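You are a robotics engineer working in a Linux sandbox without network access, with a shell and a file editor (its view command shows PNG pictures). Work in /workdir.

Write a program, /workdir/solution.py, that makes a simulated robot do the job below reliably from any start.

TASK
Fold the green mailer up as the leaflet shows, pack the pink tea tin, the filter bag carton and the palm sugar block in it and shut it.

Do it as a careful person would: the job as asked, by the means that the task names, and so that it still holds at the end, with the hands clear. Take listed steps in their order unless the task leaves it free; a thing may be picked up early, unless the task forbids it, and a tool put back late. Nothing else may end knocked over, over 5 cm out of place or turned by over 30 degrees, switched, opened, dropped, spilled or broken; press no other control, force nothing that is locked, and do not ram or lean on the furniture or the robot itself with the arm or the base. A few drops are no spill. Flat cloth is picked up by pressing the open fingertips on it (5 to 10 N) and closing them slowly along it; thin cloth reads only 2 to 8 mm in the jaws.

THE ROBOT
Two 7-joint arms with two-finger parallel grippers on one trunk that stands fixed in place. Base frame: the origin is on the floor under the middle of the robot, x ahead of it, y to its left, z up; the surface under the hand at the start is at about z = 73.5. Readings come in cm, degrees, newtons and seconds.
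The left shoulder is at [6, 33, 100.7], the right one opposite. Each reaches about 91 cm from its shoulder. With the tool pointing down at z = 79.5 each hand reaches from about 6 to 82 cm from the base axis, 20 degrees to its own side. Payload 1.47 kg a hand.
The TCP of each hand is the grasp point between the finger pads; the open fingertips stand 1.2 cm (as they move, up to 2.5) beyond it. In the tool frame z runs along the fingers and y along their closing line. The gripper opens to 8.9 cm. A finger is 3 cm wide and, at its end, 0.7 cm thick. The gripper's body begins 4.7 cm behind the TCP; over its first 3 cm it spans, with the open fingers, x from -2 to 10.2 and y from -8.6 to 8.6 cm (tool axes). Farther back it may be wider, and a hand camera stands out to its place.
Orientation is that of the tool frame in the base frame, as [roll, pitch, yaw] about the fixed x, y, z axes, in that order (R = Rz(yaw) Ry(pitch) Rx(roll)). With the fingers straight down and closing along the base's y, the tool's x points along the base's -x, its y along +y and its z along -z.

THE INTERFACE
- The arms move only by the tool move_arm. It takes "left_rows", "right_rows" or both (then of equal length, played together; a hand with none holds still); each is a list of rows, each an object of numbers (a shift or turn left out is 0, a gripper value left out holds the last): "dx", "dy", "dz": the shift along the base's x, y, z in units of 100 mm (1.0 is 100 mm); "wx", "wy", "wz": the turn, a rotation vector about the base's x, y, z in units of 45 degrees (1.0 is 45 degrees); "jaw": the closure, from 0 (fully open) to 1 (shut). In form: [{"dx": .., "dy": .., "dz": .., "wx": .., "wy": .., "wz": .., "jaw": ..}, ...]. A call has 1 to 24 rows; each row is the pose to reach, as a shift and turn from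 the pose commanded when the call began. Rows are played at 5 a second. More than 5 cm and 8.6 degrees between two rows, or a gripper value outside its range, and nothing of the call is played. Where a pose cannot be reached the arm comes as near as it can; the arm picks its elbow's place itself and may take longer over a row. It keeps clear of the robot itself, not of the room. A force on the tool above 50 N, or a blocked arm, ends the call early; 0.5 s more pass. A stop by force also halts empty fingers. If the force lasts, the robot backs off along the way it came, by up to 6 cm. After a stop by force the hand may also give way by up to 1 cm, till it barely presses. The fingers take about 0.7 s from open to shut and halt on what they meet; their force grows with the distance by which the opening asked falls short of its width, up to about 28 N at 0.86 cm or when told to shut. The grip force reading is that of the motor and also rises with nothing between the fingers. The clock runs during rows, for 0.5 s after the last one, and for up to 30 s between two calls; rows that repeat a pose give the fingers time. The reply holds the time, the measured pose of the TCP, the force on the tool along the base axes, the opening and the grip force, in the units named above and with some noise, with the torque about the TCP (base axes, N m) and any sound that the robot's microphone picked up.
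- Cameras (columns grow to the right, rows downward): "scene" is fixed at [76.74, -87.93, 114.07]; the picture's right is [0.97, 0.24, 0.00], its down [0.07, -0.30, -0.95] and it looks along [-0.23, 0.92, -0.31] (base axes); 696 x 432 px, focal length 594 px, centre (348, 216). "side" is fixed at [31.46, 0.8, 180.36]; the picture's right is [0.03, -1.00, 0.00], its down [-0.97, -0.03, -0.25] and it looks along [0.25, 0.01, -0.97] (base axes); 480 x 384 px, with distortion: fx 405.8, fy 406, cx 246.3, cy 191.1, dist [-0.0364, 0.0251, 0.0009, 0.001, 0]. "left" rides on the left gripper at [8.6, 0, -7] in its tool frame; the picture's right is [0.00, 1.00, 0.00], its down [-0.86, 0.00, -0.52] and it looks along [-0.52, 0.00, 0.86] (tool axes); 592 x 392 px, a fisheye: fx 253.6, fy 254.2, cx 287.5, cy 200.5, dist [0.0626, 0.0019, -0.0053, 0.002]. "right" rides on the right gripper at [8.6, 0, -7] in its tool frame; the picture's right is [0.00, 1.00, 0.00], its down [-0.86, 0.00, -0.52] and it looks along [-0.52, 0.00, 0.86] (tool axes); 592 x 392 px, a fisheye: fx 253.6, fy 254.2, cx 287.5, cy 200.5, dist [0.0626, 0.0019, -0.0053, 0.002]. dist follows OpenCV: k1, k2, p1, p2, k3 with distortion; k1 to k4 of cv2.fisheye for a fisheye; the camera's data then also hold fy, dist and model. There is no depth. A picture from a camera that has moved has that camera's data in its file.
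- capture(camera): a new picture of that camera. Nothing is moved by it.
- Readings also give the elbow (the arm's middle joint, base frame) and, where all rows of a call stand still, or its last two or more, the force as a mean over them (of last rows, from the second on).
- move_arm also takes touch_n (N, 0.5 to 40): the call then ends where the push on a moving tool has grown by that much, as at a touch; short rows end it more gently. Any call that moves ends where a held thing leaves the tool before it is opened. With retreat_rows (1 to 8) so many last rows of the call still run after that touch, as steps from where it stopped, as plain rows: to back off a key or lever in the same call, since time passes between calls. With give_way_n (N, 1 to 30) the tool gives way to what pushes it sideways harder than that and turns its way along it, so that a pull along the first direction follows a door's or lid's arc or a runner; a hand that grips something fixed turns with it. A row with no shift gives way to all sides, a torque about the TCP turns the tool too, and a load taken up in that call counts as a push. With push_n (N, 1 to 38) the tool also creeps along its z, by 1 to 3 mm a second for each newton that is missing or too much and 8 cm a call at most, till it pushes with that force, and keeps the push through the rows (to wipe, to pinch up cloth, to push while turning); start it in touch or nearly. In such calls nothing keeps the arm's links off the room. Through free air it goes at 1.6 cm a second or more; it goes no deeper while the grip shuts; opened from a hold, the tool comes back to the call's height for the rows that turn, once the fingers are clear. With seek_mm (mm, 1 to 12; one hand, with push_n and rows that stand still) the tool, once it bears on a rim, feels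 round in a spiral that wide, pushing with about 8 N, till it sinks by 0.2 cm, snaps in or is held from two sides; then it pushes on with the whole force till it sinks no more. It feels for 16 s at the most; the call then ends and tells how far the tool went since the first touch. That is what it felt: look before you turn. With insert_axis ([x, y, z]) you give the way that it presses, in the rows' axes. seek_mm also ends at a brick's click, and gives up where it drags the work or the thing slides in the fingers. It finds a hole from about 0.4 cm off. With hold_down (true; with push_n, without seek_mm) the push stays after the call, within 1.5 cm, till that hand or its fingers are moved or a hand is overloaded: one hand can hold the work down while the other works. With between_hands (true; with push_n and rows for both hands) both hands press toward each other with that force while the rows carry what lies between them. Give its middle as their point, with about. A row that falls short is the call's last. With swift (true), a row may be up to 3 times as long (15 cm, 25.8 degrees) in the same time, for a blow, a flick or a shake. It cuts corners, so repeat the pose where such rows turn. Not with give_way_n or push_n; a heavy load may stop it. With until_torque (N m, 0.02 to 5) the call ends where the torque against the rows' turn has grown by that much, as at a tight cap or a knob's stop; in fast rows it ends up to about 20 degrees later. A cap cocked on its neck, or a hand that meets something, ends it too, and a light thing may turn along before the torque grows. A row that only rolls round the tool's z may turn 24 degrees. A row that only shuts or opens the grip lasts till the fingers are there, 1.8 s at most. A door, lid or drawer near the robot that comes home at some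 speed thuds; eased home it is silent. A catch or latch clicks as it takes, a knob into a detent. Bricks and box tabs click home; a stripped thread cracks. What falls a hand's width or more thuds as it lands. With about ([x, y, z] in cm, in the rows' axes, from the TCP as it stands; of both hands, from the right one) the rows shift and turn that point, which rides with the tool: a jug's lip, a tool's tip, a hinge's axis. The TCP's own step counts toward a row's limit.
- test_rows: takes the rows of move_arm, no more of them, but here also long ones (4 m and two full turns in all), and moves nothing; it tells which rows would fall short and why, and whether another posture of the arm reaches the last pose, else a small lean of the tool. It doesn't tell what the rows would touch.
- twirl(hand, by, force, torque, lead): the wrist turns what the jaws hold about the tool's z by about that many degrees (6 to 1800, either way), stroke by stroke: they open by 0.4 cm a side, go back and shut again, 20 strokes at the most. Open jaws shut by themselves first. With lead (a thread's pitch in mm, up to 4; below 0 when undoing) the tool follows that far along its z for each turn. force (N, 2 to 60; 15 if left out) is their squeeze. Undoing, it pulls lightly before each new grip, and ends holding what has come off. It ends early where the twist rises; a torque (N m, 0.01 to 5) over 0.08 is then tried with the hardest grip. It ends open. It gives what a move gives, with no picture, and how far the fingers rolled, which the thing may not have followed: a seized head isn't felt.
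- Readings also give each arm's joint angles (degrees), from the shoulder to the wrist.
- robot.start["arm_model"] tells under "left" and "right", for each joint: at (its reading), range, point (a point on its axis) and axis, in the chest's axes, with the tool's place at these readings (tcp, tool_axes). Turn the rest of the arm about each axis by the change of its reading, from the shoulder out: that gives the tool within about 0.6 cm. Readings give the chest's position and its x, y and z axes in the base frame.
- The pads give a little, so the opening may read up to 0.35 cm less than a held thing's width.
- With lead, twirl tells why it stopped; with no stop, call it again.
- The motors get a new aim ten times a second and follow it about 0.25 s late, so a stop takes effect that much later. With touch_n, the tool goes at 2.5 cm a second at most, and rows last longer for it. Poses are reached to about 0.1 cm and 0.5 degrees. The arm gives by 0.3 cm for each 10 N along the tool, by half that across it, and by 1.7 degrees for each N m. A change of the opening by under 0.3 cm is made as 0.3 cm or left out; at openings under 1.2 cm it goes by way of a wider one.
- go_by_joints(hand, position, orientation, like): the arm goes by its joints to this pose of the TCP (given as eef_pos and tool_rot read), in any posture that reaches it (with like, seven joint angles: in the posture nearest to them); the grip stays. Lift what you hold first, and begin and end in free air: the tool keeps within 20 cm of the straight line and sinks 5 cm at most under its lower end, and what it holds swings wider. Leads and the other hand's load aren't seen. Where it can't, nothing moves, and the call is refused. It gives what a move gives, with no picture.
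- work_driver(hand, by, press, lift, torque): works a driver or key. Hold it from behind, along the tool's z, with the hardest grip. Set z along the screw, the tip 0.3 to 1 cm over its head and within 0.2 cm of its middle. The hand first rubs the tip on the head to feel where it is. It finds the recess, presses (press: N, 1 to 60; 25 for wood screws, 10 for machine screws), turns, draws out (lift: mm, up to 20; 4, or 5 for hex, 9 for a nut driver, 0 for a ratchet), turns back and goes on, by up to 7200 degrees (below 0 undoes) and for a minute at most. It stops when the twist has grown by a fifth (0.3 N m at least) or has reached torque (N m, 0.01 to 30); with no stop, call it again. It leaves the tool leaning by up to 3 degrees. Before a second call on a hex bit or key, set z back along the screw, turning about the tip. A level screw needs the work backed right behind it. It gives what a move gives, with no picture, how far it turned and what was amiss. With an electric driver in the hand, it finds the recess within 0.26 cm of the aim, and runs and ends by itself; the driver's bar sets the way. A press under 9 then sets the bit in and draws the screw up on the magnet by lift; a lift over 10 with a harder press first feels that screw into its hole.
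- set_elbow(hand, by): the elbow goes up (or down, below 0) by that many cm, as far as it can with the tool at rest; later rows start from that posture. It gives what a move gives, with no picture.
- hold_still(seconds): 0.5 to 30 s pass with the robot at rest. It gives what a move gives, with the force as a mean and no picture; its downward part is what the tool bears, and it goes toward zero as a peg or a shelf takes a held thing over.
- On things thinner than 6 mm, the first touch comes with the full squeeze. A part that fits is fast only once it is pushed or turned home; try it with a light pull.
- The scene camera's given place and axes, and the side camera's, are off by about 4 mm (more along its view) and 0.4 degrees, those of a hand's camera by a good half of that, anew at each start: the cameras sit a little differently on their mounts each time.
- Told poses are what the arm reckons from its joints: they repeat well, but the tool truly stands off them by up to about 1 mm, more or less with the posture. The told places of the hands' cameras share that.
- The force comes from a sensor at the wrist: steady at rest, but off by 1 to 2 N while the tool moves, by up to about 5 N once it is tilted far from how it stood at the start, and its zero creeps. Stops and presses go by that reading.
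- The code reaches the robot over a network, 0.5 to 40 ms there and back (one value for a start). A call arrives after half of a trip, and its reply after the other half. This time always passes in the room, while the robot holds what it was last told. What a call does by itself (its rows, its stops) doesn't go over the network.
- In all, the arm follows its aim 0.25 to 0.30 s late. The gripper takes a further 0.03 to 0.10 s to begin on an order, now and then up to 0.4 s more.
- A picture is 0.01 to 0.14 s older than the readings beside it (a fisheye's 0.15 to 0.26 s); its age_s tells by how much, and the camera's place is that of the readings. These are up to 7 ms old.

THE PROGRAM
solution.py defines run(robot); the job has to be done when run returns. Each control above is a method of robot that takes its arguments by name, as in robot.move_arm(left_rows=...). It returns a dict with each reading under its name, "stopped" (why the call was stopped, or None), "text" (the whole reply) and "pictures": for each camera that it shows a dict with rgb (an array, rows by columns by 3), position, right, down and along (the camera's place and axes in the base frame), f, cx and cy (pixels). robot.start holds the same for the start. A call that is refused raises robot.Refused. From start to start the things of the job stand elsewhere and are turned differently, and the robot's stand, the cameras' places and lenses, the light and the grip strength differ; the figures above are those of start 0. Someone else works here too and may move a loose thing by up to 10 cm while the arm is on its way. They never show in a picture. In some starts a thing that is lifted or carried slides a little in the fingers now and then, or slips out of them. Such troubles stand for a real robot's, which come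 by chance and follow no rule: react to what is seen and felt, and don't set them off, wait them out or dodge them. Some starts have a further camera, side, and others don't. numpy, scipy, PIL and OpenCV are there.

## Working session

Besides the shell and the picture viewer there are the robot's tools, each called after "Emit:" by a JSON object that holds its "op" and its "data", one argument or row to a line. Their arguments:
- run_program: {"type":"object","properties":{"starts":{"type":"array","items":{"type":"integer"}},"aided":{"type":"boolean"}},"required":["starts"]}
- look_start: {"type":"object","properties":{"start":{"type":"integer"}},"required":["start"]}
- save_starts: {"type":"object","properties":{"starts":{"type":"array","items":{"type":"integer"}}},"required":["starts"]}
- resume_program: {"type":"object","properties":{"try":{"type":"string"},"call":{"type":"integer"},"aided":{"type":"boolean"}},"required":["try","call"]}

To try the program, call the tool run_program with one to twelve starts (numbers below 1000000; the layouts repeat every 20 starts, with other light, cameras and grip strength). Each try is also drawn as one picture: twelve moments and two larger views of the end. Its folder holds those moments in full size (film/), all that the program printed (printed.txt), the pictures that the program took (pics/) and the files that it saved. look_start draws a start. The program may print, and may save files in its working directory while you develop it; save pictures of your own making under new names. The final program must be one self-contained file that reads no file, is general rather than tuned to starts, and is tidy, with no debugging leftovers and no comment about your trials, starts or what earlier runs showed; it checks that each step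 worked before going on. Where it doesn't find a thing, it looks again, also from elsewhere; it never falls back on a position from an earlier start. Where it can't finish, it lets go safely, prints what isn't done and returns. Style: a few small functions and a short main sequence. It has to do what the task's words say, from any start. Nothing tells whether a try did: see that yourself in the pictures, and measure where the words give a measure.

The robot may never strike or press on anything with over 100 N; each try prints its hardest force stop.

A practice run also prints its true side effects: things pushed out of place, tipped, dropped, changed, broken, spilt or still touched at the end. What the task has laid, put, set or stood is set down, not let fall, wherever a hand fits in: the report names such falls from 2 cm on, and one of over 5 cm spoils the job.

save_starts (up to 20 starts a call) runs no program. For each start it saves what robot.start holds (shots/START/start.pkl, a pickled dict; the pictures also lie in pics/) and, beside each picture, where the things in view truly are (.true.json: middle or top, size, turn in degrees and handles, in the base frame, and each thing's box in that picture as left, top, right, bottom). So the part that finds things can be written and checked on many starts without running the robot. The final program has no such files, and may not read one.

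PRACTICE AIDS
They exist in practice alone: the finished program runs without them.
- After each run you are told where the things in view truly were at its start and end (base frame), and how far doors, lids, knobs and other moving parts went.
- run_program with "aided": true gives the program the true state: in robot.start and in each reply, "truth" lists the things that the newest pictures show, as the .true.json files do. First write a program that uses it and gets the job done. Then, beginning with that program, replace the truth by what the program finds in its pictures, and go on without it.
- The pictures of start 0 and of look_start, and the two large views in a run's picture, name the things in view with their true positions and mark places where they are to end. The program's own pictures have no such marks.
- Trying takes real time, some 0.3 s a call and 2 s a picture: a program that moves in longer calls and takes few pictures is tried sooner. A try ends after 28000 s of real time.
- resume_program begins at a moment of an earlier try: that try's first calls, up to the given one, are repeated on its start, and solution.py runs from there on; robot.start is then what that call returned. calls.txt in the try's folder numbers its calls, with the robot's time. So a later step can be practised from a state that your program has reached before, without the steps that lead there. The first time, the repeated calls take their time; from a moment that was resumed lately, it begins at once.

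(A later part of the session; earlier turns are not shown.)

View /tmp/m.png

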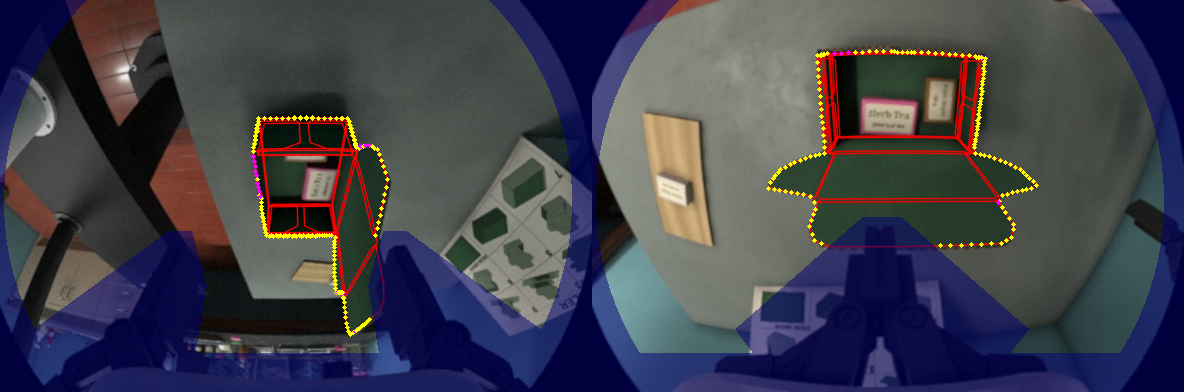

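```bash
cd /workdir && wc -l src/*.py && cat src/a_geom.py src/b_see.py
```

```text
  106 src/a_geom.py
  181 src/b_see.py
  265 src/c_arms.py
  110 src/d_cage.py
  241 src/e_walls.py
  222 src/f_pack.py
   76 src/g_lid.py
   41 src/h_main.py
 1242 total
"""Folds a die-cut mailer, packs three goods in it and shuts it, with two arms and their hand cameras.

Lengths are in cm and angles in degrees. A frame is [x, y, yaw, z]. The mailer's frame lies under the middle of its
base, with u along the front wall and v toward the lid. A hand's pose is [u, v, z, heading, lean_u, lean_v, gap]:
the point between the fingertips, the side its camera is on, where the wrist leans to, and the opening of the jaws.
"""
import contextlib
import re

import cv2
import numpy as np
from scipy.spatial.transform import Rotation

HANDS = ('left', 'right')
TABLE = 73.5
OPEN = 8.9
CARD = 0.3
BOARD = 0.9
GOODS = {
    'palm sugar block': dict(size=(6, 4, 1.8), looks=dict(white=(5.25, 3.1, 0), wood=(6, 4, 1.8)),
                             across=1, slot=(-3.0, 0.3), home=((-5.7, -0.5), (-5.5, 1.2))),
    'pink tea tin': dict(size=(7.5, 5, 2), looks=dict(white=(6.55, 3.85, 0), pink=(7.4, 4.9, 2)),
                         across=0, slot=(1.25, 0.3), home=((0.9, 3.15), (2.5, 3.5))),
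    'filter bag carton': dict(size=(7, 4.8, 1.8), looks=dict(white=(7, 4.75, 1.8), bright=(7, 4.8, 0)),
                              across=0, slot=(1.4, -2.3), home=((0.7, -3), (2.5, -1.5)))}


# ---------------------------------------------------------------- geometry

def sin(angle):
    return np.sin(np.radians(angle))


def cos(angle):
    return np.cos(np.radians(angle))


def wrap(angle):
    return (angle + 180) % 360 - 180


def bearing(vector):
    return np.degrees(np.arctan2(vector[1], vector[0]))


def turned(points, angle):
    return np.asarray(points, float)[..., :2] @ [[cos(angle), sin(angle)], [-sin(angle), cos(angle)]]


def placed(points, frame):
    """Points of a frame, in the robot's base frame."""
    return np.c_[turned(points, frame[2]) + frame[:2], points[:, 2] + frame[3]]


def dense(corners, spacing=0.8):
    """Evenly spread points along a closed outline."""
    corners = np.array(corners, float)
    return np.vstack([np.linspace(a, b, int(np.linalg.norm(b - a) / spacing) + 1, endpoint=False)
                      for a, b in zip(corners, np.roll(corners, -1, 0))])


def outward(outline):
    """The outward normals of a closed outline, as long as the spacing of its points."""
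    normal = turned(np.roll(outline, -1, 0) - np.roll(outline, 1, 0), 90) / 2
    return normal * np.sign((normal * outline).sum())


def die_cut():
    """The panels of the flat mailer, parents first: name -> (parent, point on its crease, way out, outline, its normals)."""
    def both(half):
        return half + [(-u, v) for u, v in half[::-1]]
    panels = {
        'base': (None, (0, 0), 0, both([(9.3, -5.9), (9.3, 5.9)])),
        'front': ('base', (0, -5.9), -90, both([(0.6, -11.3), (1.3, -12.2), (9, -12.2), (9, -5.9)])),
        'back': ('base', (0, 5.9), 90, both([(9, 5.9), (9, 12.2)])),
        'lid': ('back', (0, 12.2), 90, both([(8.2, 12.2), (8.2, 23.67)])),
        'tuck': ('lid', (0, 23.67), 90, both([(7.7, 23.67), (7.7, 27.5), (7.1, 28.7), (6, 29.3)]))}
    ear = [(9, 6.1), (13.9, 6.1), (14.3, 6.6), (14.3, 10.4), (12, 11.75), (9, 12)]
    wing = [(8.2, 12.4), (9.5, 12.7), (11, 13.7), (12.5, 15.4), (13.6, 17.3), (13.6, 21), (8.2, 22.85)]
    for side, hand in zip((-1, 1), HANDS):
        for name, parent, outline in (
                ('front ear', 'front', [(u, -v) for u, v in ear]), ('back ear', 'back', ear), ('wing', 'lid', wing),
                ('outer', 'base', [(9.3, -5.9), (15.63, -5.9), (15.63, 5.9), (9.3, 5.9)]),
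                ('top', f'{hand} outer', [(15.63, -5.5), (16.3, -5.5), (16.3, 5.5), (15.63, 5.5)]),
                ('inner', f'{hand} top', [(16.3, -5.5), (22.4, -5.2), (22.4, 5.2), (16.3, 5.5)])):
            panels[f'{hand} {name}'] = (parent, (side * outline[0][0], 0), 90 - 90 * side, np.array(outline) * [side, 1])
    return {name: (*panel[:3], dense(panel[3]), outward(dense(panel[3]))) for name, panel in panels.items()}


PANELS = die_cut()


def mailer(state, eye):
    """The outline of each panel as the eye sees it, for a state that holds the frame and the folds."""
    frame = state['frame']
    faces, poses = [], {None: (Rotation.from_euler('z', frame[2], degrees=True).as_matrix(), np.r_[frame[:2], frame[3] + CARD / 2])}
    for name, (parent, crease, out, outline, rim) in PANELS.items():
        axes, origin = poses[parent]
        fold = cv2.Rodrigues(np.array([sin(out), -cos(out), 0]) * np.radians(state.get(name, 0)))[0]
        axes, origin = poses[name] = axes @ fold, origin + axes @ (np.eye(3) - fold)[:, :2] @ crease
        sight = (eye - origin) @ axes
        edge_shown = np.tanh(((sight[:2] - outline) * rim).sum(1))
        faces.append(origin + np.c_[outline, -edge_shown * np.tanh(sight[2]) * CARD / 2] @ axes.T)
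    return faces


# ---------------------------------------------------------------- seeing

def table_colour(picture):
    """The colour in which a camera shows the grey table."""
    rgb = cv2.GaussianBlur(picture['rgb'].astype(np.float32), (0, 0), 0.8) + 4
    tint = np.log(rgb[..., 1:2] / rgb[..., ::2])
    dull = (np.abs(tint - 0.05).max(-1) < 0.2) & (rgb[..., 1] > 50)
    return np.median(rgb[dull & (np.abs(tint - np.median(tint[dull], 0)).max(-1) < 0.06)], 0)


class View:
    """A hand camera's picture, as maps of how well each pixel fits a colour."""

    def __init__(self, hand, picture, table, fingers):
        self.hand = hand
        self.eye = np.array(picture['position'], float)
        self.axes = np.array([picture['right'], picture['down'], picture['along']], float)
        self.focal, self.centre = np.array([picture['f'], picture['fy']]), np.array([picture['cx'], picture['cy']])
        self.lens = np.r_[picture['dist'][::-1], 1]
        red, green, blue = np.moveaxis((cv2.GaussianBlur(picture['rgb'].astype(np.float32), (0, 0), 0.8) + 4) / table, -1, 0)
        over_red, over_blue = np.log(green / red), np.log(green / blue)
        rows, columns = (np.indices(red.shape) - self.centre[::-1, None, None]) / self.focal[0]
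        hidden = (rows > 0.6) | (np.hypot(rows, columns) > 1.12)
        hidden |= filled([cv2.convexHull(self.pixels(finger, np.zeros(6)).astype(np.float32)) for finger in fingers], red.shape) > 0
        self.green = np.where(hidden, np.nan, np.minimum(over_red / 0.37, over_blue / 0.24).clip(0, 1))
        cut_edge = cv2.morphologyEx((over_blue / 0.24).clip(0, 1) * (green > 0.15), cv2.MORPH_TOPHAT, np.ones((11, 11)))
        self.card = np.maximum(self.green, np.minimum(cut_edge, cv2.dilate(np.nan_to_num(self.green), np.ones((11, 11)))))
        self.card = np.where(hidden, np.nan, cv2.morphologyEx(np.nan_to_num(self.card), cv2.MORPH_CLOSE, np.ones((3, 3))))
        self.cover = np.nan_to_num(self.green - 0.45)
        tint = np.maximum(np.maximum(over_blue, 0) + np.maximum(-over_red, 0), over_red - 0.2)
        self.white = np.where(hidden, np.nan, (0.5 * np.log(np.minimum(green, blue)) - 2 * tint).clip(-2, 1))
        self.bright = np.where(hidden, np.nan, np.log(green).clip(-2, 2))
        self.pink = np.minimum(-over_red / 0.6, -over_blue / 0.25).clip(0, 1)
        self.wood = np.minimum(-over_red / 0.2, (over_blue + 0.3 * over_red) / 0.15).clip(0, 1)
        self.grey = np.minimum((green - 0.2) / 0.3, (0.25 - np.hypot(over_red, over_blue)) / 0.2).clip(0, 1)

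    def pixels(self, points, mount):
        """Where points appear; mount is the shift and turn by which the camera sits off its told place."""
        ray = (points - self.eye) @ self.axes.T - mount[:3]
        ray = ray + np.cross(np.radians(mount[3:]), ray)
        aside = np.hypot(ray[..., 0], ray[..., 1]) + 1e-9
        angle = np.minimum(np.arctan2(aside, ray[..., 2]), 1.5)
        return self.centre + self.focal * ray[..., :2] * (angle * np.polyval(self.lens, angle ** 2) / aside)[..., None]


def sample(image, pixels, outside=0.0):
    return cv2.remap(image, pixels.astype(np.float32), None, cv2.INTER_LINEAR, borderValue=outside)


def filled(outlines, shape, fine=1):
    """The share of each pixel that lies within any of the outlines."""
    mask = np.zeros(np.multiply(shape, fine), np.uint8)
    for outline in outlines:
        cv2.fillPoly(mask, [np.round(((outline + 0.5) * fine - 0.5) * 16).astype(np.int32)], 255, shift=4)
    return cv2.resize(mask, shape[::-1], interpolation=cv2.INTER_AREA) / np.float32(255)


def plan_grid(centre, reach, cell, z):
    steps = np.arange(-reach, reach + cell / 2, cell)
    return np.dstack([*np.meshgrid(centre[0] + steps, centre[1] + steps), np.full((len(steps),) * 2, z)])


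def rough_frame(views, state, reach, yaws):
    """The frame within reach of the given one in which the mailer covers the most green."""
    frame, cell, half, found = state['frame'], 0.5, 50, []
    plans = [sample(view.cover, view.pixels(plan_grid(frame, half + reach, cell, frame[3]), state[view.hand]))
             for view in views]
    for yaw in frame[2] + np.array(yaws):
        score = 0
        for view, plan in zip(views, plans):
            shadows = [view.eye[:2] + (face - view.eye)[:, :2] * (view.eye[2] - frame[3]) / np.maximum(view.eye[2] - face[:, 2:], 1)
                       for face in mailer({**state, 'frame': [*frame[:2], yaw, frame[3]]}, view.eye)]
            score = score + cv2.matchTemplate(plan, filled([(s - frame[:2] + half) / cell for s in shadows], (201, 201)), cv2.TM_CCORR)
        _, best, _, at = cv2.minMaxLoc(score)
        found.append((best, *(frame[:2] + np.array(at) * cell - reach), yaw, frame[3]))
    return np.array(max(found)[1:])


def coverage(views, state):
    """How well the mailer's silhouette covers the green and spares the rest."""
    return sum((view.cover * filled([view.pixels(face, state[view.hand]) for face in mailer(state, view.eye)], view.cover.shape)).sum()
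               for view in views)


def outline_edges(image, outlines, reach):
    """For the visible points of the silhouette: their index, outward normal, weight, and how far out the colour ends (or nan)."""
    pixels, normal = np.vstack(outlines), np.vstack([outward(outline) for outline in outlines])
    spacing = np.linalg.norm(normal, axis=1) + 1e-9
    normal = normal / spacing[:, None]
    across = sample(filled(outlines, image.shape, 4) + 0 * image, pixels[:, None] + normal[:, None] * np.arange(-2.5, 3)[:, None], np.nan)
    drawn = across.sum(1) - 3
    index = np.flatnonzero((across[:, 0] - across[:, -1] > 0.9) & (drawn < 1))
    steps = np.arange(-reach - 2, reach + 2.1, 0.25)
    profile = sample(image, pixels[:, None] + normal[:, None] * steps[:, None], np.nan)[index]
    drop = np.nan_to_num(np.minimum(profile[:, :-16], profile[:, 4:-12]) - np.maximum(profile[:, 12:-4], profile[:, 16:]))
    slope = np.nan_to_num(profile[:, 5:-11] - profile[:, 11:-5]) * (drop > 0.25) * (1 - 0.3 * np.abs(steps[8:-8]) / reach)
    offset = np.where(slope.max(1) > 0.15, steps[8:-8][slope.argmax(1)] - drawn[index], np.nan)
    return index, normal[index], np.minimum(spacing[index] / 5, 1), offset


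def fit(views, colour, shape, state, spread, reaches=(14, 10, 7, 5, 3, 3, 3)):
    """Refines those entries of the state (frame, folds, camera mounts) whose spread is given, so that the shape meets the edges of the colour.

    Returns the new state and the share of the silhouette at which an edge is seen.
    """
    cuts = np.cumsum([np.size(s) for s in spread.values()])

    def changed(x):
        return {**state, **{key: state.get(key, 0) + (part * s).reshape(np.shape(s))
                            for (key, s), part in zip(spread.items(), np.split(x, cuts))}}

    def outlines(view, now):
        faces = shape(now, view.eye)
        return np.split(view.pixels(np.vstack(faces), now[view.hand]), np.cumsum([len(f) for f in faces])[:-1])

    x, unit = np.zeros(cuts[-1]), np.eye(cuts[-1])
    for reach in reaches:
        matrix, pull, hits, total = unit.copy(), -x, 0, 5
        for view in views:
            drawn = outlines(view, changed(x))
            index, normal, weight, offset = outline_edges(getattr(view, colour), drawn, reach)
            slopes = np.array([((np.vstack(outlines(view, changed(x + 0.01 * e))) - np.vstack(drawn))[index] * normal).sum(1) / 0.01 for e in unit])
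            weighted = slopes * np.nan_to_num(0.3 * weight / (1 + (3 * offset / reach) ** 2))
            matrix, pull = matrix + weighted @ slopes.T, pull + weighted @ np.nan_to_num(offset)
            hits, total = hits + weight @ (np.abs(offset) < 2.5), total + weight.sum()
        x = x + np.linalg.solve(matrix, pull)
    return changed(x), hits / total


def blobs(mask, grid, least):
    """The patches of at least that area in a plan, as (area, corners of the convex hull), largest first."""
    contours, _ = cv2.findContours(mask.astype(np.uint8), cv2.RETR_LIST, cv2.CHAIN_APPROX_SIMPLE)
    hulls = [grid[hull[:, 0, 1], hull[:, 0, 0], :2].astype(np.float32) for hull in map(cv2.convexHull, contours)]
    return sorted([(cv2.contourArea(hull), hull) for hull in hulls if cv2.contourArea(hull) >= least], key=lambda blob: -blob[0])


def map_table(views, state):
    """The x of the table's near edge and of the leaflet, the y at which the board ends, the board's middle and a free spot near it."""
    frame = state['frame']
    grid = plan_grid((60, 5), 55, 0.5, frame[3])
    x, y = grid[..., 0], grid[..., 1]
    plans = {name: np.max([cv2.blur(np.nan_to_num(sample(getattr(view, name), view.pixels(grid, state[view.hand]))), (3, 3)) for view in views], 0) > 0.6
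             for name in ('grey', 'green', 'wood')}
    bare = ((plans['grey'] | plans['green'] | plans['wood'])[np.abs(y[:, 0] - 10) < 35].mean(0) < 0.6) & (x[0] < frame[0])
    near = x[0, bare].max(initial=15)
    blank = filled([(face[:, :2] - grid[0, 0, :2]) / 0.5 for face in mailer(state, views[0].eye)], x.shape)
    pictures = blobs(plans['green'] & (cv2.dilate(blank, np.ones((9, 9))) == 0) & (x > frame[0]) & (y > -15), grid, 8)
    boards = blobs(plans['wood'] & (x > near) & (np.abs(y) < 45), grid, 80)
    if boards:
        far, board = min([hull[:, 0].min() - 3 for _, hull in pictures], default=110), boards[0][1]
        free = (plans['grey'] | plans['green']) & (filled([(board - grid[0, 0, :2]) / 0.5], x.shape) == 0) & (x > near) & (x < far) & (y < 0) & (y > -49)
        merit = cv2.distanceTransform(np.uint8(free), cv2.DIST_L2, 5).clip(0, 18) - 0.2 * np.hypot(x - 50, y + 20) - 20 * (x > 65)
        return dict(near=near, far=far, board=board[:, 1].max(), middle=np.array(cv2.minAreaRect(board)[0]), spare=grid[merit == merit.max()][0, :2])


def match_good(view, mounts, good, colour, around, reach):
    """How well a good is matched by one of its colours, within reach of a frame and at that frame's height; and where."""
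    (*sides, depth), height, cell, found = good['looks'][colour], good['size'][2], 0.2, []
    pixels = view.pixels(plan_grid(around, reach + 5, cell, around[3] + height), mounts[view.hand])
    plan, pink = np.nan_to_num(sample(getattr(view, colour), pixels)), sample(view.pink, pixels)
    for yaw in range(0, 180, 6):
        outside = (np.abs(turned(plan_grid((0, 0), 5, cell, 0), -yaw)) - np.divide(sides, 2)).max(-1)
        inside, rim, band = (np.float32(zone / zone.sum()) for zone in (outside < 0, np.abs(outside - 0.25) < 0.25, np.abs(outside) < 0.6))
        mean, square = (cv2.matchTemplate(image, (inside + rim) / 2, cv2.TM_CCORR) for image in (plan, plan ** 2))
        score = cv2.matchTemplate(plan, (inside - rim) / 2, cv2.TM_CCORR) / np.sqrt(square - mean ** 2 + 0.01)
        edged_pink = (6 * cv2.matchTemplate(pink, band, cv2.TM_CCORR) - 1).clip(0, 1)
        _, best, _, at = cv2.minMaxLoc(score - np.abs(edged_pink - ('pink' in good['looks'])) / 2)
        found.append((best, *(around[:2] + np.array(at) * cell - reach), yaw, around[3]))
    outline = dense(np.array([(1, 1), (-1, 1), (-1, -1), (1, -1)]) * sides / 2, 0.3)
    faces = [np.c_[outline, np.full(len(outline), z)] for z in {height, height - depth}]
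    now, share = fit([view], colour, lambda now, eye: [placed(face, now['frame']) for face in faces],
                     {**mounts, 'frame': np.array(max(found)[1:])}, {'frame': np.array([1, 1, 10, 0.3])}, reaches=(6, 4, 3, 3))
    return max(found)[0] + share, np.r_[now['frame'][:3], around[3]]


def find_good(view, mounts, good, around, reach, heights=(0, BOARD, BOARD + 2), least=1.42):
    """The frame of a good that lies within reach of a point, at one of the heights over the table, or None."""
    for colour in good['looks']:
        score, frame = max((match_good(view, mounts, good, colour, np.r_[around[:2], 0, TABLE + z], reach) for z in heights), key=lambda match: match[0])
        if score > least:
            return frame
```

```bash
cd /workdir && cat src/c_arms.py src/d_cage.py
```

```text
# ---------------------------------------------------------------- moving

class Trouble(Exception):
    """A step cannot go on as planned."""


def closure(gap):
    """The jaw value for an opening, from the gripper's linkage."""
    jaws = np.linspace(1, 0, 51)
    return float(np.interp(gap, 1.8 + 7.093 * np.cos(0.85 * jaws) - 8.408 * np.sin(0.85 * jaws), jaws)) if gap > 0 else 1.0


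def tip_reach(gap):
    """How far the fingertips stand beyond the TCP."""
    angle = 0.85 * closure(gap)
    return 1.2 + 3.5465 * np.sin(angle) + 4.2039 * (np.cos(angle) - 1)


def leaning(lean):
    return Rotation.from_rotvec([-lean[1], lean[0], 0], degrees=True)


def tcp_of(pose):
    turn = leaning(pose[4:6]) * Rotation.from_euler('xz', [180, pose[3]], degrees=True)
    return pose[:3] - turn.apply([0, 0, tip_reach(pose[6])]), turn


def pose_of(tcp, turn, gap):
    up = -turn.apply([0, 0, 1])
    lean = turned([np.degrees(np.arccos(min(up[2], 1))), 0], bearing(up))
    return np.r_[tcp - up * tip_reach(gap), bearing((leaning(lean).inv() * turn).apply([1, 0, 0])), lean, gap]


def to_base(pose, frame):
    return np.r_[turned(pose[:2], frame[2]) + frame[:2], pose[2] + frame[3], pose[3] + frame[2], turned(pose[4:6], frame[2]), pose[6]]


def to_frame(pose, frame):
    return np.r_[turned(pose[:2] - frame[:2], -frame[2]), pose[2] - frame[3], pose[3] - frame[2], turned(pose[4:6], -frame[2]), pose[6]]


def but(pose, **changes):
    """The pose with entries set (z=..) or shifted (dz=..)."""
    pose, names = np.array(pose, float), ['u', 'v', 'z', 'heading', 'lean_u', 'lean_v', 'gap']
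    for name, value in changes.items():
        if name in names:
            pose[names.index(name)] = value
        else:
            pose[names.index(name[1:])] += value
    return pose


def swung(pose, turn, about):
    """The pose turned about a point by a rotation vector."""
    tcp, axes = tcp_of(np.array(pose, float))
    swing = Rotation.from_rotvec(turn, degrees=True)
    return pose_of(swing.apply(tcp - about) + about, swing * axes, pose[6])


def sided(hand, pose):
    """A pose written for the mailer's right side, on that hand's own side."""
    pose = np.array(pose, float)
    return pose if hand == 'right' else pose * [-1, 1, 1, -1, -1, 1, 1] + [0, 0, 0, 180, 0, 0, 0]


def other(hand):
    return HANDS[hand == 'left']


class Arms:
    """Moves the hands through poses that are given in the current frame."""

    def __init__(self, robot, frame):
        self.robot, self.frame, self.reply, self.heard = robot, frame, robot.start, ''
        self.shoulder = {hand: np.array(robot.start['chest position'][:2]) + [6, y] for hand, y in zip(HANDS, (33, -33))}
        self.gap = {hand: self.reply[hand + '_opening'] for hand in HANDS}
        self.aims, self.gripped, self.greys = {}, {}, {}
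        self.sync(*HANDS)

    def call(self, name, **arguments):
        try:
            self.reply = {**self.reply, 'stopped': None, **getattr(self.robot, name)(**arguments)}
        except self.robot.Refused as refusal:
            raise Trouble(f'the robot refused a call: {refusal}')
        self.heard += self.reply['text']
        return self.reply

    def sync(self, *hands):
        """Takes the measured poses as those that further moves start from."""
        for hand in hands:
            self.aims[hand] = self.measured(hand)

    def measured(self, hand):
        turn = Rotation.from_euler('xyz', self.reply[hand + '_tool_rot'], degrees=True)
        pose = pose_of(np.array(self.reply[hand + '_eef_pos']), turn, self.gap[hand])
        roll = self.reply[hand + '_joint angles'][6] * (1 if hand == 'left' else -1)
        near = bearing(pose[:2] - self.shoulder[hand]) + roll
        return but(pose, heading=near + wrap(pose[3] - near))

    def at(self, hand):
        return to_frame(self.measured(hand), self.frame)

    def aim(self, hand):
        return to_frame(self.aims[hand], self.frame)

    def within(self, frame, pose):
        """A pose of another frame, in the current one."""
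        return to_frame(to_base(pose, frame), self.frame)

    def force(self, hand):
        force = self.reply[hand + '_force']
        return np.r_[turned(force, -self.frame[2]), force[2]]

    def waypoints(self, hand, path):
        """The path in the base frame, turning the way round in which the wrist stays within its range."""
        points = [self.aims[hand]]
        for pose in path:
            pose = to_base(np.array(pose, float), self.frame)
            near = points[-1][3] if abs(wrap(pose[3] - points[-1][3])) < 25 else bearing(pose[:2] - self.shoulder[hand])
            points.append(but(pose, heading=near + wrap(pose[3] - near)))
        return points

    def rows(self, hand, poses):
        start, start_turn = tcp_of(self.aims[hand])
        rows = []
        for pose in poses:
            tcp, turn = tcp_of(pose)
            values = np.r_[(tcp - start) / 10, (turn * start_turn.inv()).as_rotvec(degrees=True) / 45]
            rows.append(dict(zip(('dx', 'dy', 'dz', 'wx', 'wy', 'wz'), values.tolist())))
            if pose[6] != self.gripped.get(hand):
                rows[-1]['jaw'], self.gripped[hand] = closure(pose[6]), None
        self.aims[hand], self.gap[hand] = poses[-1], poses[-1][6]
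        return rows

    def move(self, paths, step=4.0, turn=8.0, **options):
        """Plays a path for each given hand, in step. Returns False if a touch ends it; other stops are trouble."""
        points = {hand: self.waypoints(hand, path) for hand, path in paths.items()}
        poses = {hand: [] for hand in paths}
        for i in range(1, max(map(len, points.values()))):
            legs = {hand: (p[min(i, len(p)) - 1], p[min(i, len(p) - 1)]) for hand, p in points.items()}
            count = max(max(np.linalg.norm((b - a)[:3]) / step, np.linalg.norm((b - a)[3:6]) / turn, abs(b - a)[6] / 2.3, 1) for a, b in legs.values())
            for hand, (a, b) in legs.items():
                poses[hand].extend(np.linspace(a, b, int(np.ceil(count - 1e-6)) + 1)[1:])
        for first in range(0, len(poses[hand]), 24):
            reply = self.call('move_arm', **{hand + '_rows': self.rows(hand, poses[hand][first:first + 24]) for hand in paths}, **options)
            stop = reply['stopped'] or ''.join(re.findall('out of reach.*', reply['text']))
            if stop:
                row = first + int((re.findall(r'row (\d+)', stop) + [1])[0]) - 1
                self.gap.update({hand: poses[hand][row][6] for hand in paths})
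            if stop or 'push_n' in options:
                self.sync(*paths)
            if 'left the tool' in stop:
                return self.move({hand: [to_frame(pose, self.frame) for pose in poses[hand][row:]] for hand in paths}, step, turn, **options)
            if reply['stopped'] and 'touch_n' in options:
                return False
            if stop:
                raise Trouble(f'a move fell short: {stop}')
        return True

    def go(self, hand, *path, **options):
        return self.move({hand: path}, **options)

    def work(self, hand, *path, **options):
        """Plays a path that is written for the mailer's right side, on the hand's own side."""
        return self.go(hand, *[sided(hand, pose) for pose in path], **options)

    def wait(self, seconds):
        self.call('hold_still', seconds=seconds)

    def grip(self, hand):
        """Shuts the jaws with the arm at rest; returns the width of what they hold."""
        self.call('move_arm', **{hand + '_rows': [{'jaw': 1}] * 2})
        self.gap[hand] = self.gripped[hand] = self.reply[hand + '_opening']
        self.aims[hand] = but(pose_of(*tcp_of(self.aims[hand]), self.gap[hand]), heading=self.aims[hand][3])
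        return self.gap[hand]

    def reachable(self, hand, pose):
        """The pose, drawn toward the shoulder as far as the arm's length asks."""
        pose = to_base(np.array(pose, float), self.frame)
        wrist = pose[:2] + 27 * sin(pose[4:6]) - self.shoulder[hand]
        pose[:2] -= wrist * max(1 - np.sqrt(70 ** 2 - (pose[2] - self.frame[3]) ** 2) / np.linalg.norm(wrist), 0)
        return to_frame(pose, self.frame)

    def rise(self, *hands, z=28):
        """Lifts the hands, at first straight up."""
        self.sync(*hands)
        paths = {hand: [self.reachable(hand, but(self.at(hand), z=height)) for height in (max(self.at(hand)[2], 8), z)]
                 for hand in hands if self.at(hand)[2] < z - 1}
        if paths:
            self.move(paths)

    def enter(self, hand, u, v, heading, z=28):
        """Brings the raised hand upright over a place, with the arm in its plain elbow-up posture."""
        pose = to_base(self.reachable(hand, [u, v, z, heading, 0, 0, self.gap[hand]]), self.frame)
        tcp, turn = tcp_of(pose)
        sign, out = -1 if hand == 'left' else 1, bearing(pose[:2] - self.shoulder[hand])
        self.call('go_by_joints', hand=hand, position=tcp.tolist(), orientation=turn.as_euler('xyz', degrees=True).tolist(),
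                  like=[sign * out, 0, 0, 110, 0, 75, float(-sign * wrap(pose[3] - out))])
        self.sync(hand)

    def hold(self, hand, pose, force):
        """Presses down at a pose and keeps the press while the other hand works."""
        self.go(hand, but(pose, dz=3), but(pose, dz=0.5))
        self.go(hand, *[self.aim(hand)] * 3, push_n=force, hold_down=True, insert_axis=[0, 0, -1])

    def unhold(self, hand):
        self.sync(hand)
        self.go(hand, but(self.at(hand), dz=2), step=1)

    def view(self, hand):
        picture = self.call('capture', camera=hand)['pictures'][hand]
        if hand not in self.greys:
            self.greys[hand] = table_colour(picture)
        (tcp, turn), gap = tcp_of(self.measured(hand)), self.reply[hand + '_opening']
        finger = np.array([(x, gap / 2 + y, tip_reach(gap) + z) for x in (-1.8, 1.8) for y, z in ((-0.2, 0.2), (0.9, 0.2), (-0.7, -6), (4.5, -6))])
        return View(hand, picture, self.greys[hand], [tcp + turn.apply(finger * [1, side, 1]) for side in (-1, 1)])


class Job(Arms):
    """The arms, with what is known of the cameras, the table and the mailer."""

    def __init__(self, robot):
        super().__init__(robot, np.array([50, 15, 0, TABLE]))
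        self.mounts = {hand: np.zeros(6) for hand in HANDS}
        self.play = {hand: np.full(6, 0.25) for hand in HANDS}
        self.folds, self.latched, self.seen, self.room = {}, {}, {}, {}
        self.views, self.unsure, self.carried = [], (), 0

    def state(self, **changes):
        return {**self.mounts, **self.folds, **self.latched, 'frame': self.frame, **changes}

    def guess_fold(self, name, state):
        self.folds[name] = max(range(0, 94, 3), key=lambda angle: coverage(self.views, {**state, name: angle}))

    def locate(self, *hands, unsure=(), anywhere=False, held=False):
        """Finds the mailer in new pictures and measures its folds; returns how far it was from where it was thought to be."""
        self.views = views = [self.view(hand) for hand in hands]
        for name in unsure:
            self.guess_fold(name, self.state())
        spread = {'frame': np.array([0.2, 0.2, 1, 0] if held else [1, 1, 3, 0]), **self.play,
                  **{name: 5 if 'ear' in name else 2 for name in self.folds if name not in self.latched}}
        seen, share = fit(views, 'card', mailer, self.state(), spread)
        if not held:
            turn = 96 if self.folds else 176
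            rough = rough_frame(views, self.state(), *((36, range(-turn, turn + 1, 8)) if anywhere else (12, range(-30, 31, 6))))
            rival, rival_share = fit(views, 'card', mailer, self.state(frame=rough), spread)
            if coverage(views, rival) > coverage(views, seen) + 0.02 * abs(coverage(views, seen)):
                seen, share = rival, rival_share
        for name in unsure:
            self.guess_fold(name, seen)
            seen, share = fit(views, 'card', mailer, self.state(frame=seen['frame']), {**spread, name: 6})
            self.folds[name] = seen[name]
        self.share = share
        if share < 0.5:
            raise Trouble('the mailer is not seen')
        shift = seen['frame'] - self.frame
        self.frame, self.seen = np.r_[seen['frame'][:2], wrap(seen['frame'][2]), seen['frame'][3]], seen
        return np.linalg.norm(shift[:2]) + abs(wrap(shift[2])) / 4

    def confirm(self, *hands):
        """A last look before touching."""
        if self.locate(*hands) > 2:
            raise Trouble('the mailer has been moved')


# ---------------------------------------------------------------- lining up the flat blank

FLAT = np.c_[np.vstack([panel[3] for panel in PANELS.values()]), np.zeros(sum(len(panel[3]) for panel in PANELS.values()))]
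MIDDLE = np.array([0, 6.5])
CAGES = [np.array(pair) * [side, 1] for side in (-1, 1) for pair in ([(14.3, 5.9), (-14.3, -5.9)], [(8.2, 22.85), (-14.3, -5.9)])]


def clear_spot(room, middle, yaw, z):
    """The frame of the flat blank with its middle as near the given point as the board and the leaflet allow."""
    spread = turned(FLAT[:, :2] - MIDDLE, yaw)
    x = min(max(middle[0], 19 - spread[:, 0].min()), room['far'] - 1.5 - spread[:, 0].max())
    y = max(middle[1], room['board'] + 2 - spread[:, 1].min())
    return np.r_[[x, y] - turned(MIDDLE, yaw), yaw, z]


def can_cage(arms, corners, frame):
    """Whether the left and the right hand reach these corners without crossing."""
    tips = turned(corners + np.sign(corners) * 1.2, frame[2]) + frame[:2]
    lines = [np.linspace(arms.shoulder[hand], tip, 12) for hand, tip in zip(HANDS, tips)]
    return all(24 < np.linalg.norm(line[-1] - line[0]) < 69 for line in lines) and np.linalg.norm(lines[0][:, None] - lines[1], axis=2).min() > 18


def plan_stroke(arms, room, goal):
    """The corners for the two hands and the frames to push the blank through that bring it nearest to the goal."""
    frame, plans = arms.frame, []
    start, end = (f[:2] + turned(MIDDLE, f[2]) for f in (frame, goal))
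    turn = wrap(goal[2] - frame[2])
    shares = np.linspace(0, 1, int(abs(turn) / 4 + np.linalg.norm(end - start) / 2) + 2)
    for nearer in (0, 3, 6):
        spots = [clear_spot(room, start + (end - start) * k - [nearer * sin(180 * k), 0], frame[2] + turn * k, frame[3]) for k in shares]
        way = [spot for spot in [frame, np.r_[frame[0], spots[0][1:]], *spots] if abs(spot[2] - frame[2]) < 100]
        for corners in CAGES + [pair[::-1] for pair in CAGES]:
            frames = way[:([can_cage(arms, corners, spot) for spot in way] + [False]).index(False)]
            if len(frames) > 3:
                overhang = max(room['near'] + 1 - (turned(corners, f[2])[:, 0].min() + f[0]) for f in frames)
                left_over = abs(wrap(goal[2] - frames[-1][2])) + 2 * np.linalg.norm(goal[:2] - frames[-1][:2])
                plans.append((left_over + max(overhang, 0) + nearer / 10, corners, frames))
    if not plans:
        raise Trouble('the hands cannot reach two corners of the blank')
    return min(plans, key=lambda plan: plan[0])[1:]


def overview(job, shift=0, unsure=()):
    """Parks the hands high on their own sides of the table, with the cameras looking inward, and finds the mailer."""
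    job.rise(*HANDS)
    for hand, y, heading in zip(HANDS, (34, -20), (90, -90)):
        pose = to_frame(np.array([50 + abs(shift), y + shift, 0, heading, 0, 0, 0]), job.frame)
        job.enter(hand, *pose[[0, 1, 3]], z=38)
    job.locate(*HANDS, unsure=unsure, anywhere=True)


def survey(job):
    """Finds the blank, the table's edge, the leaflet and the board."""
    if not job.views:
        overview(job)
    job.room = map_table(job.views, job.state())
    if not job.room:
        raise Trouble('the order board is not seen')


def push_blank(job, corners, frames):
    """Sets a closed gripper into each of two opposite inner corners of the blank and steers it through the frames."""
    snug, loose, midway = {}, {}, frames[len(frames) // 2]
    for hand, corner, aside in zip(HANDS, corners, (55, -55)):
        heading = 90 * round((bearing(turned(corner, midway[2]) + midway[:2] - job.shoulder[hand]) + aside - midway[2]) / 90)
        tip = corner + np.sign(corner) * ((1.75, 0.85) if heading % 180 == 0 else (0.85, 1.75))
        snug[hand], loose[hand] = (np.r_[tip + np.sign(corner) * room, 0.1, heading, 0, 0, 0] for room in (0, 0.8))
        job.enter(hand, *loose[hand][[0, 1, 3]], z=22)
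    job.move({hand: [but(loose[hand], z=10), but(loose[hand], z=3)] for hand in HANDS})
    job.confirm(*HANDS)
    job.move({hand: [but(loose[hand], z=1), loose[hand], loose[hand], snug[hand]] for hand in HANDS}, step=1)
    job.move({hand: [job.within(frame, snug[hand]) for frame in frames[1:]] for hand in HANDS}, step=1.5)
    job.frame = frames[-1]
    job.move({hand: [snug[hand], but((snug[hand] + loose[hand]) / 2, z=1), but(loose[hand], z=3)] for hand in HANDS}, step=1)


def is_at(job, goal):
    return abs(job.frame[0] - goal[0]) < 1.6 and abs(job.frame[1] - goal[1]) < 2.5 and abs(wrap(job.frame[2] - goal[2])) < 6


def wall_place(job):
    """Where the front and back walls are raised: lid to the left, the near flap on the table."""
    return np.array([max(min(52, job.room['far'] - 25), job.room['near'] + 21), max(job.room['board'] + 18, 10), 0, job.frame[3]])


def line_up(job):
    for _ in range(6):
        if is_at(job, wall_place(job)):
            return
        push_blank(job, *plan_stroke(job, job.room, wall_place(job)))
        overview(job)
    raise Trouble('the blank does not line up')


def calibrate(job):
    """Learns how each camera sits on its hand, from views of the flat blank with the hands turned three ways."""
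    line_up(job)
    job.enter('left', -3, 22, 90)
    job.enter('right', -3, -14, -90)
    views, poses = [], {hand: job.aim(hand) for hand in HANDS}
    for turn in (-100, -50, 0, 40):
        job.move({hand: [but(poses[hand], dheading=turn * sign, z=22, gap=OPEN)] * 2 for hand, sign in zip(HANDS, (1, -1))})
        views += [job.view(hand) for hand in HANDS]
    seen, share = fit(views, 'card', mailer, job.state(), {'frame': np.array([1, 1, 3, 0]), **job.play})
    job.share = share
    if share < 0.7:
        raise Trouble('the views of the blank do not agree')
    job.frame, job.mounts, job.play = seen['frame'], {hand: seen[hand] for hand in HANDS}, {}
```

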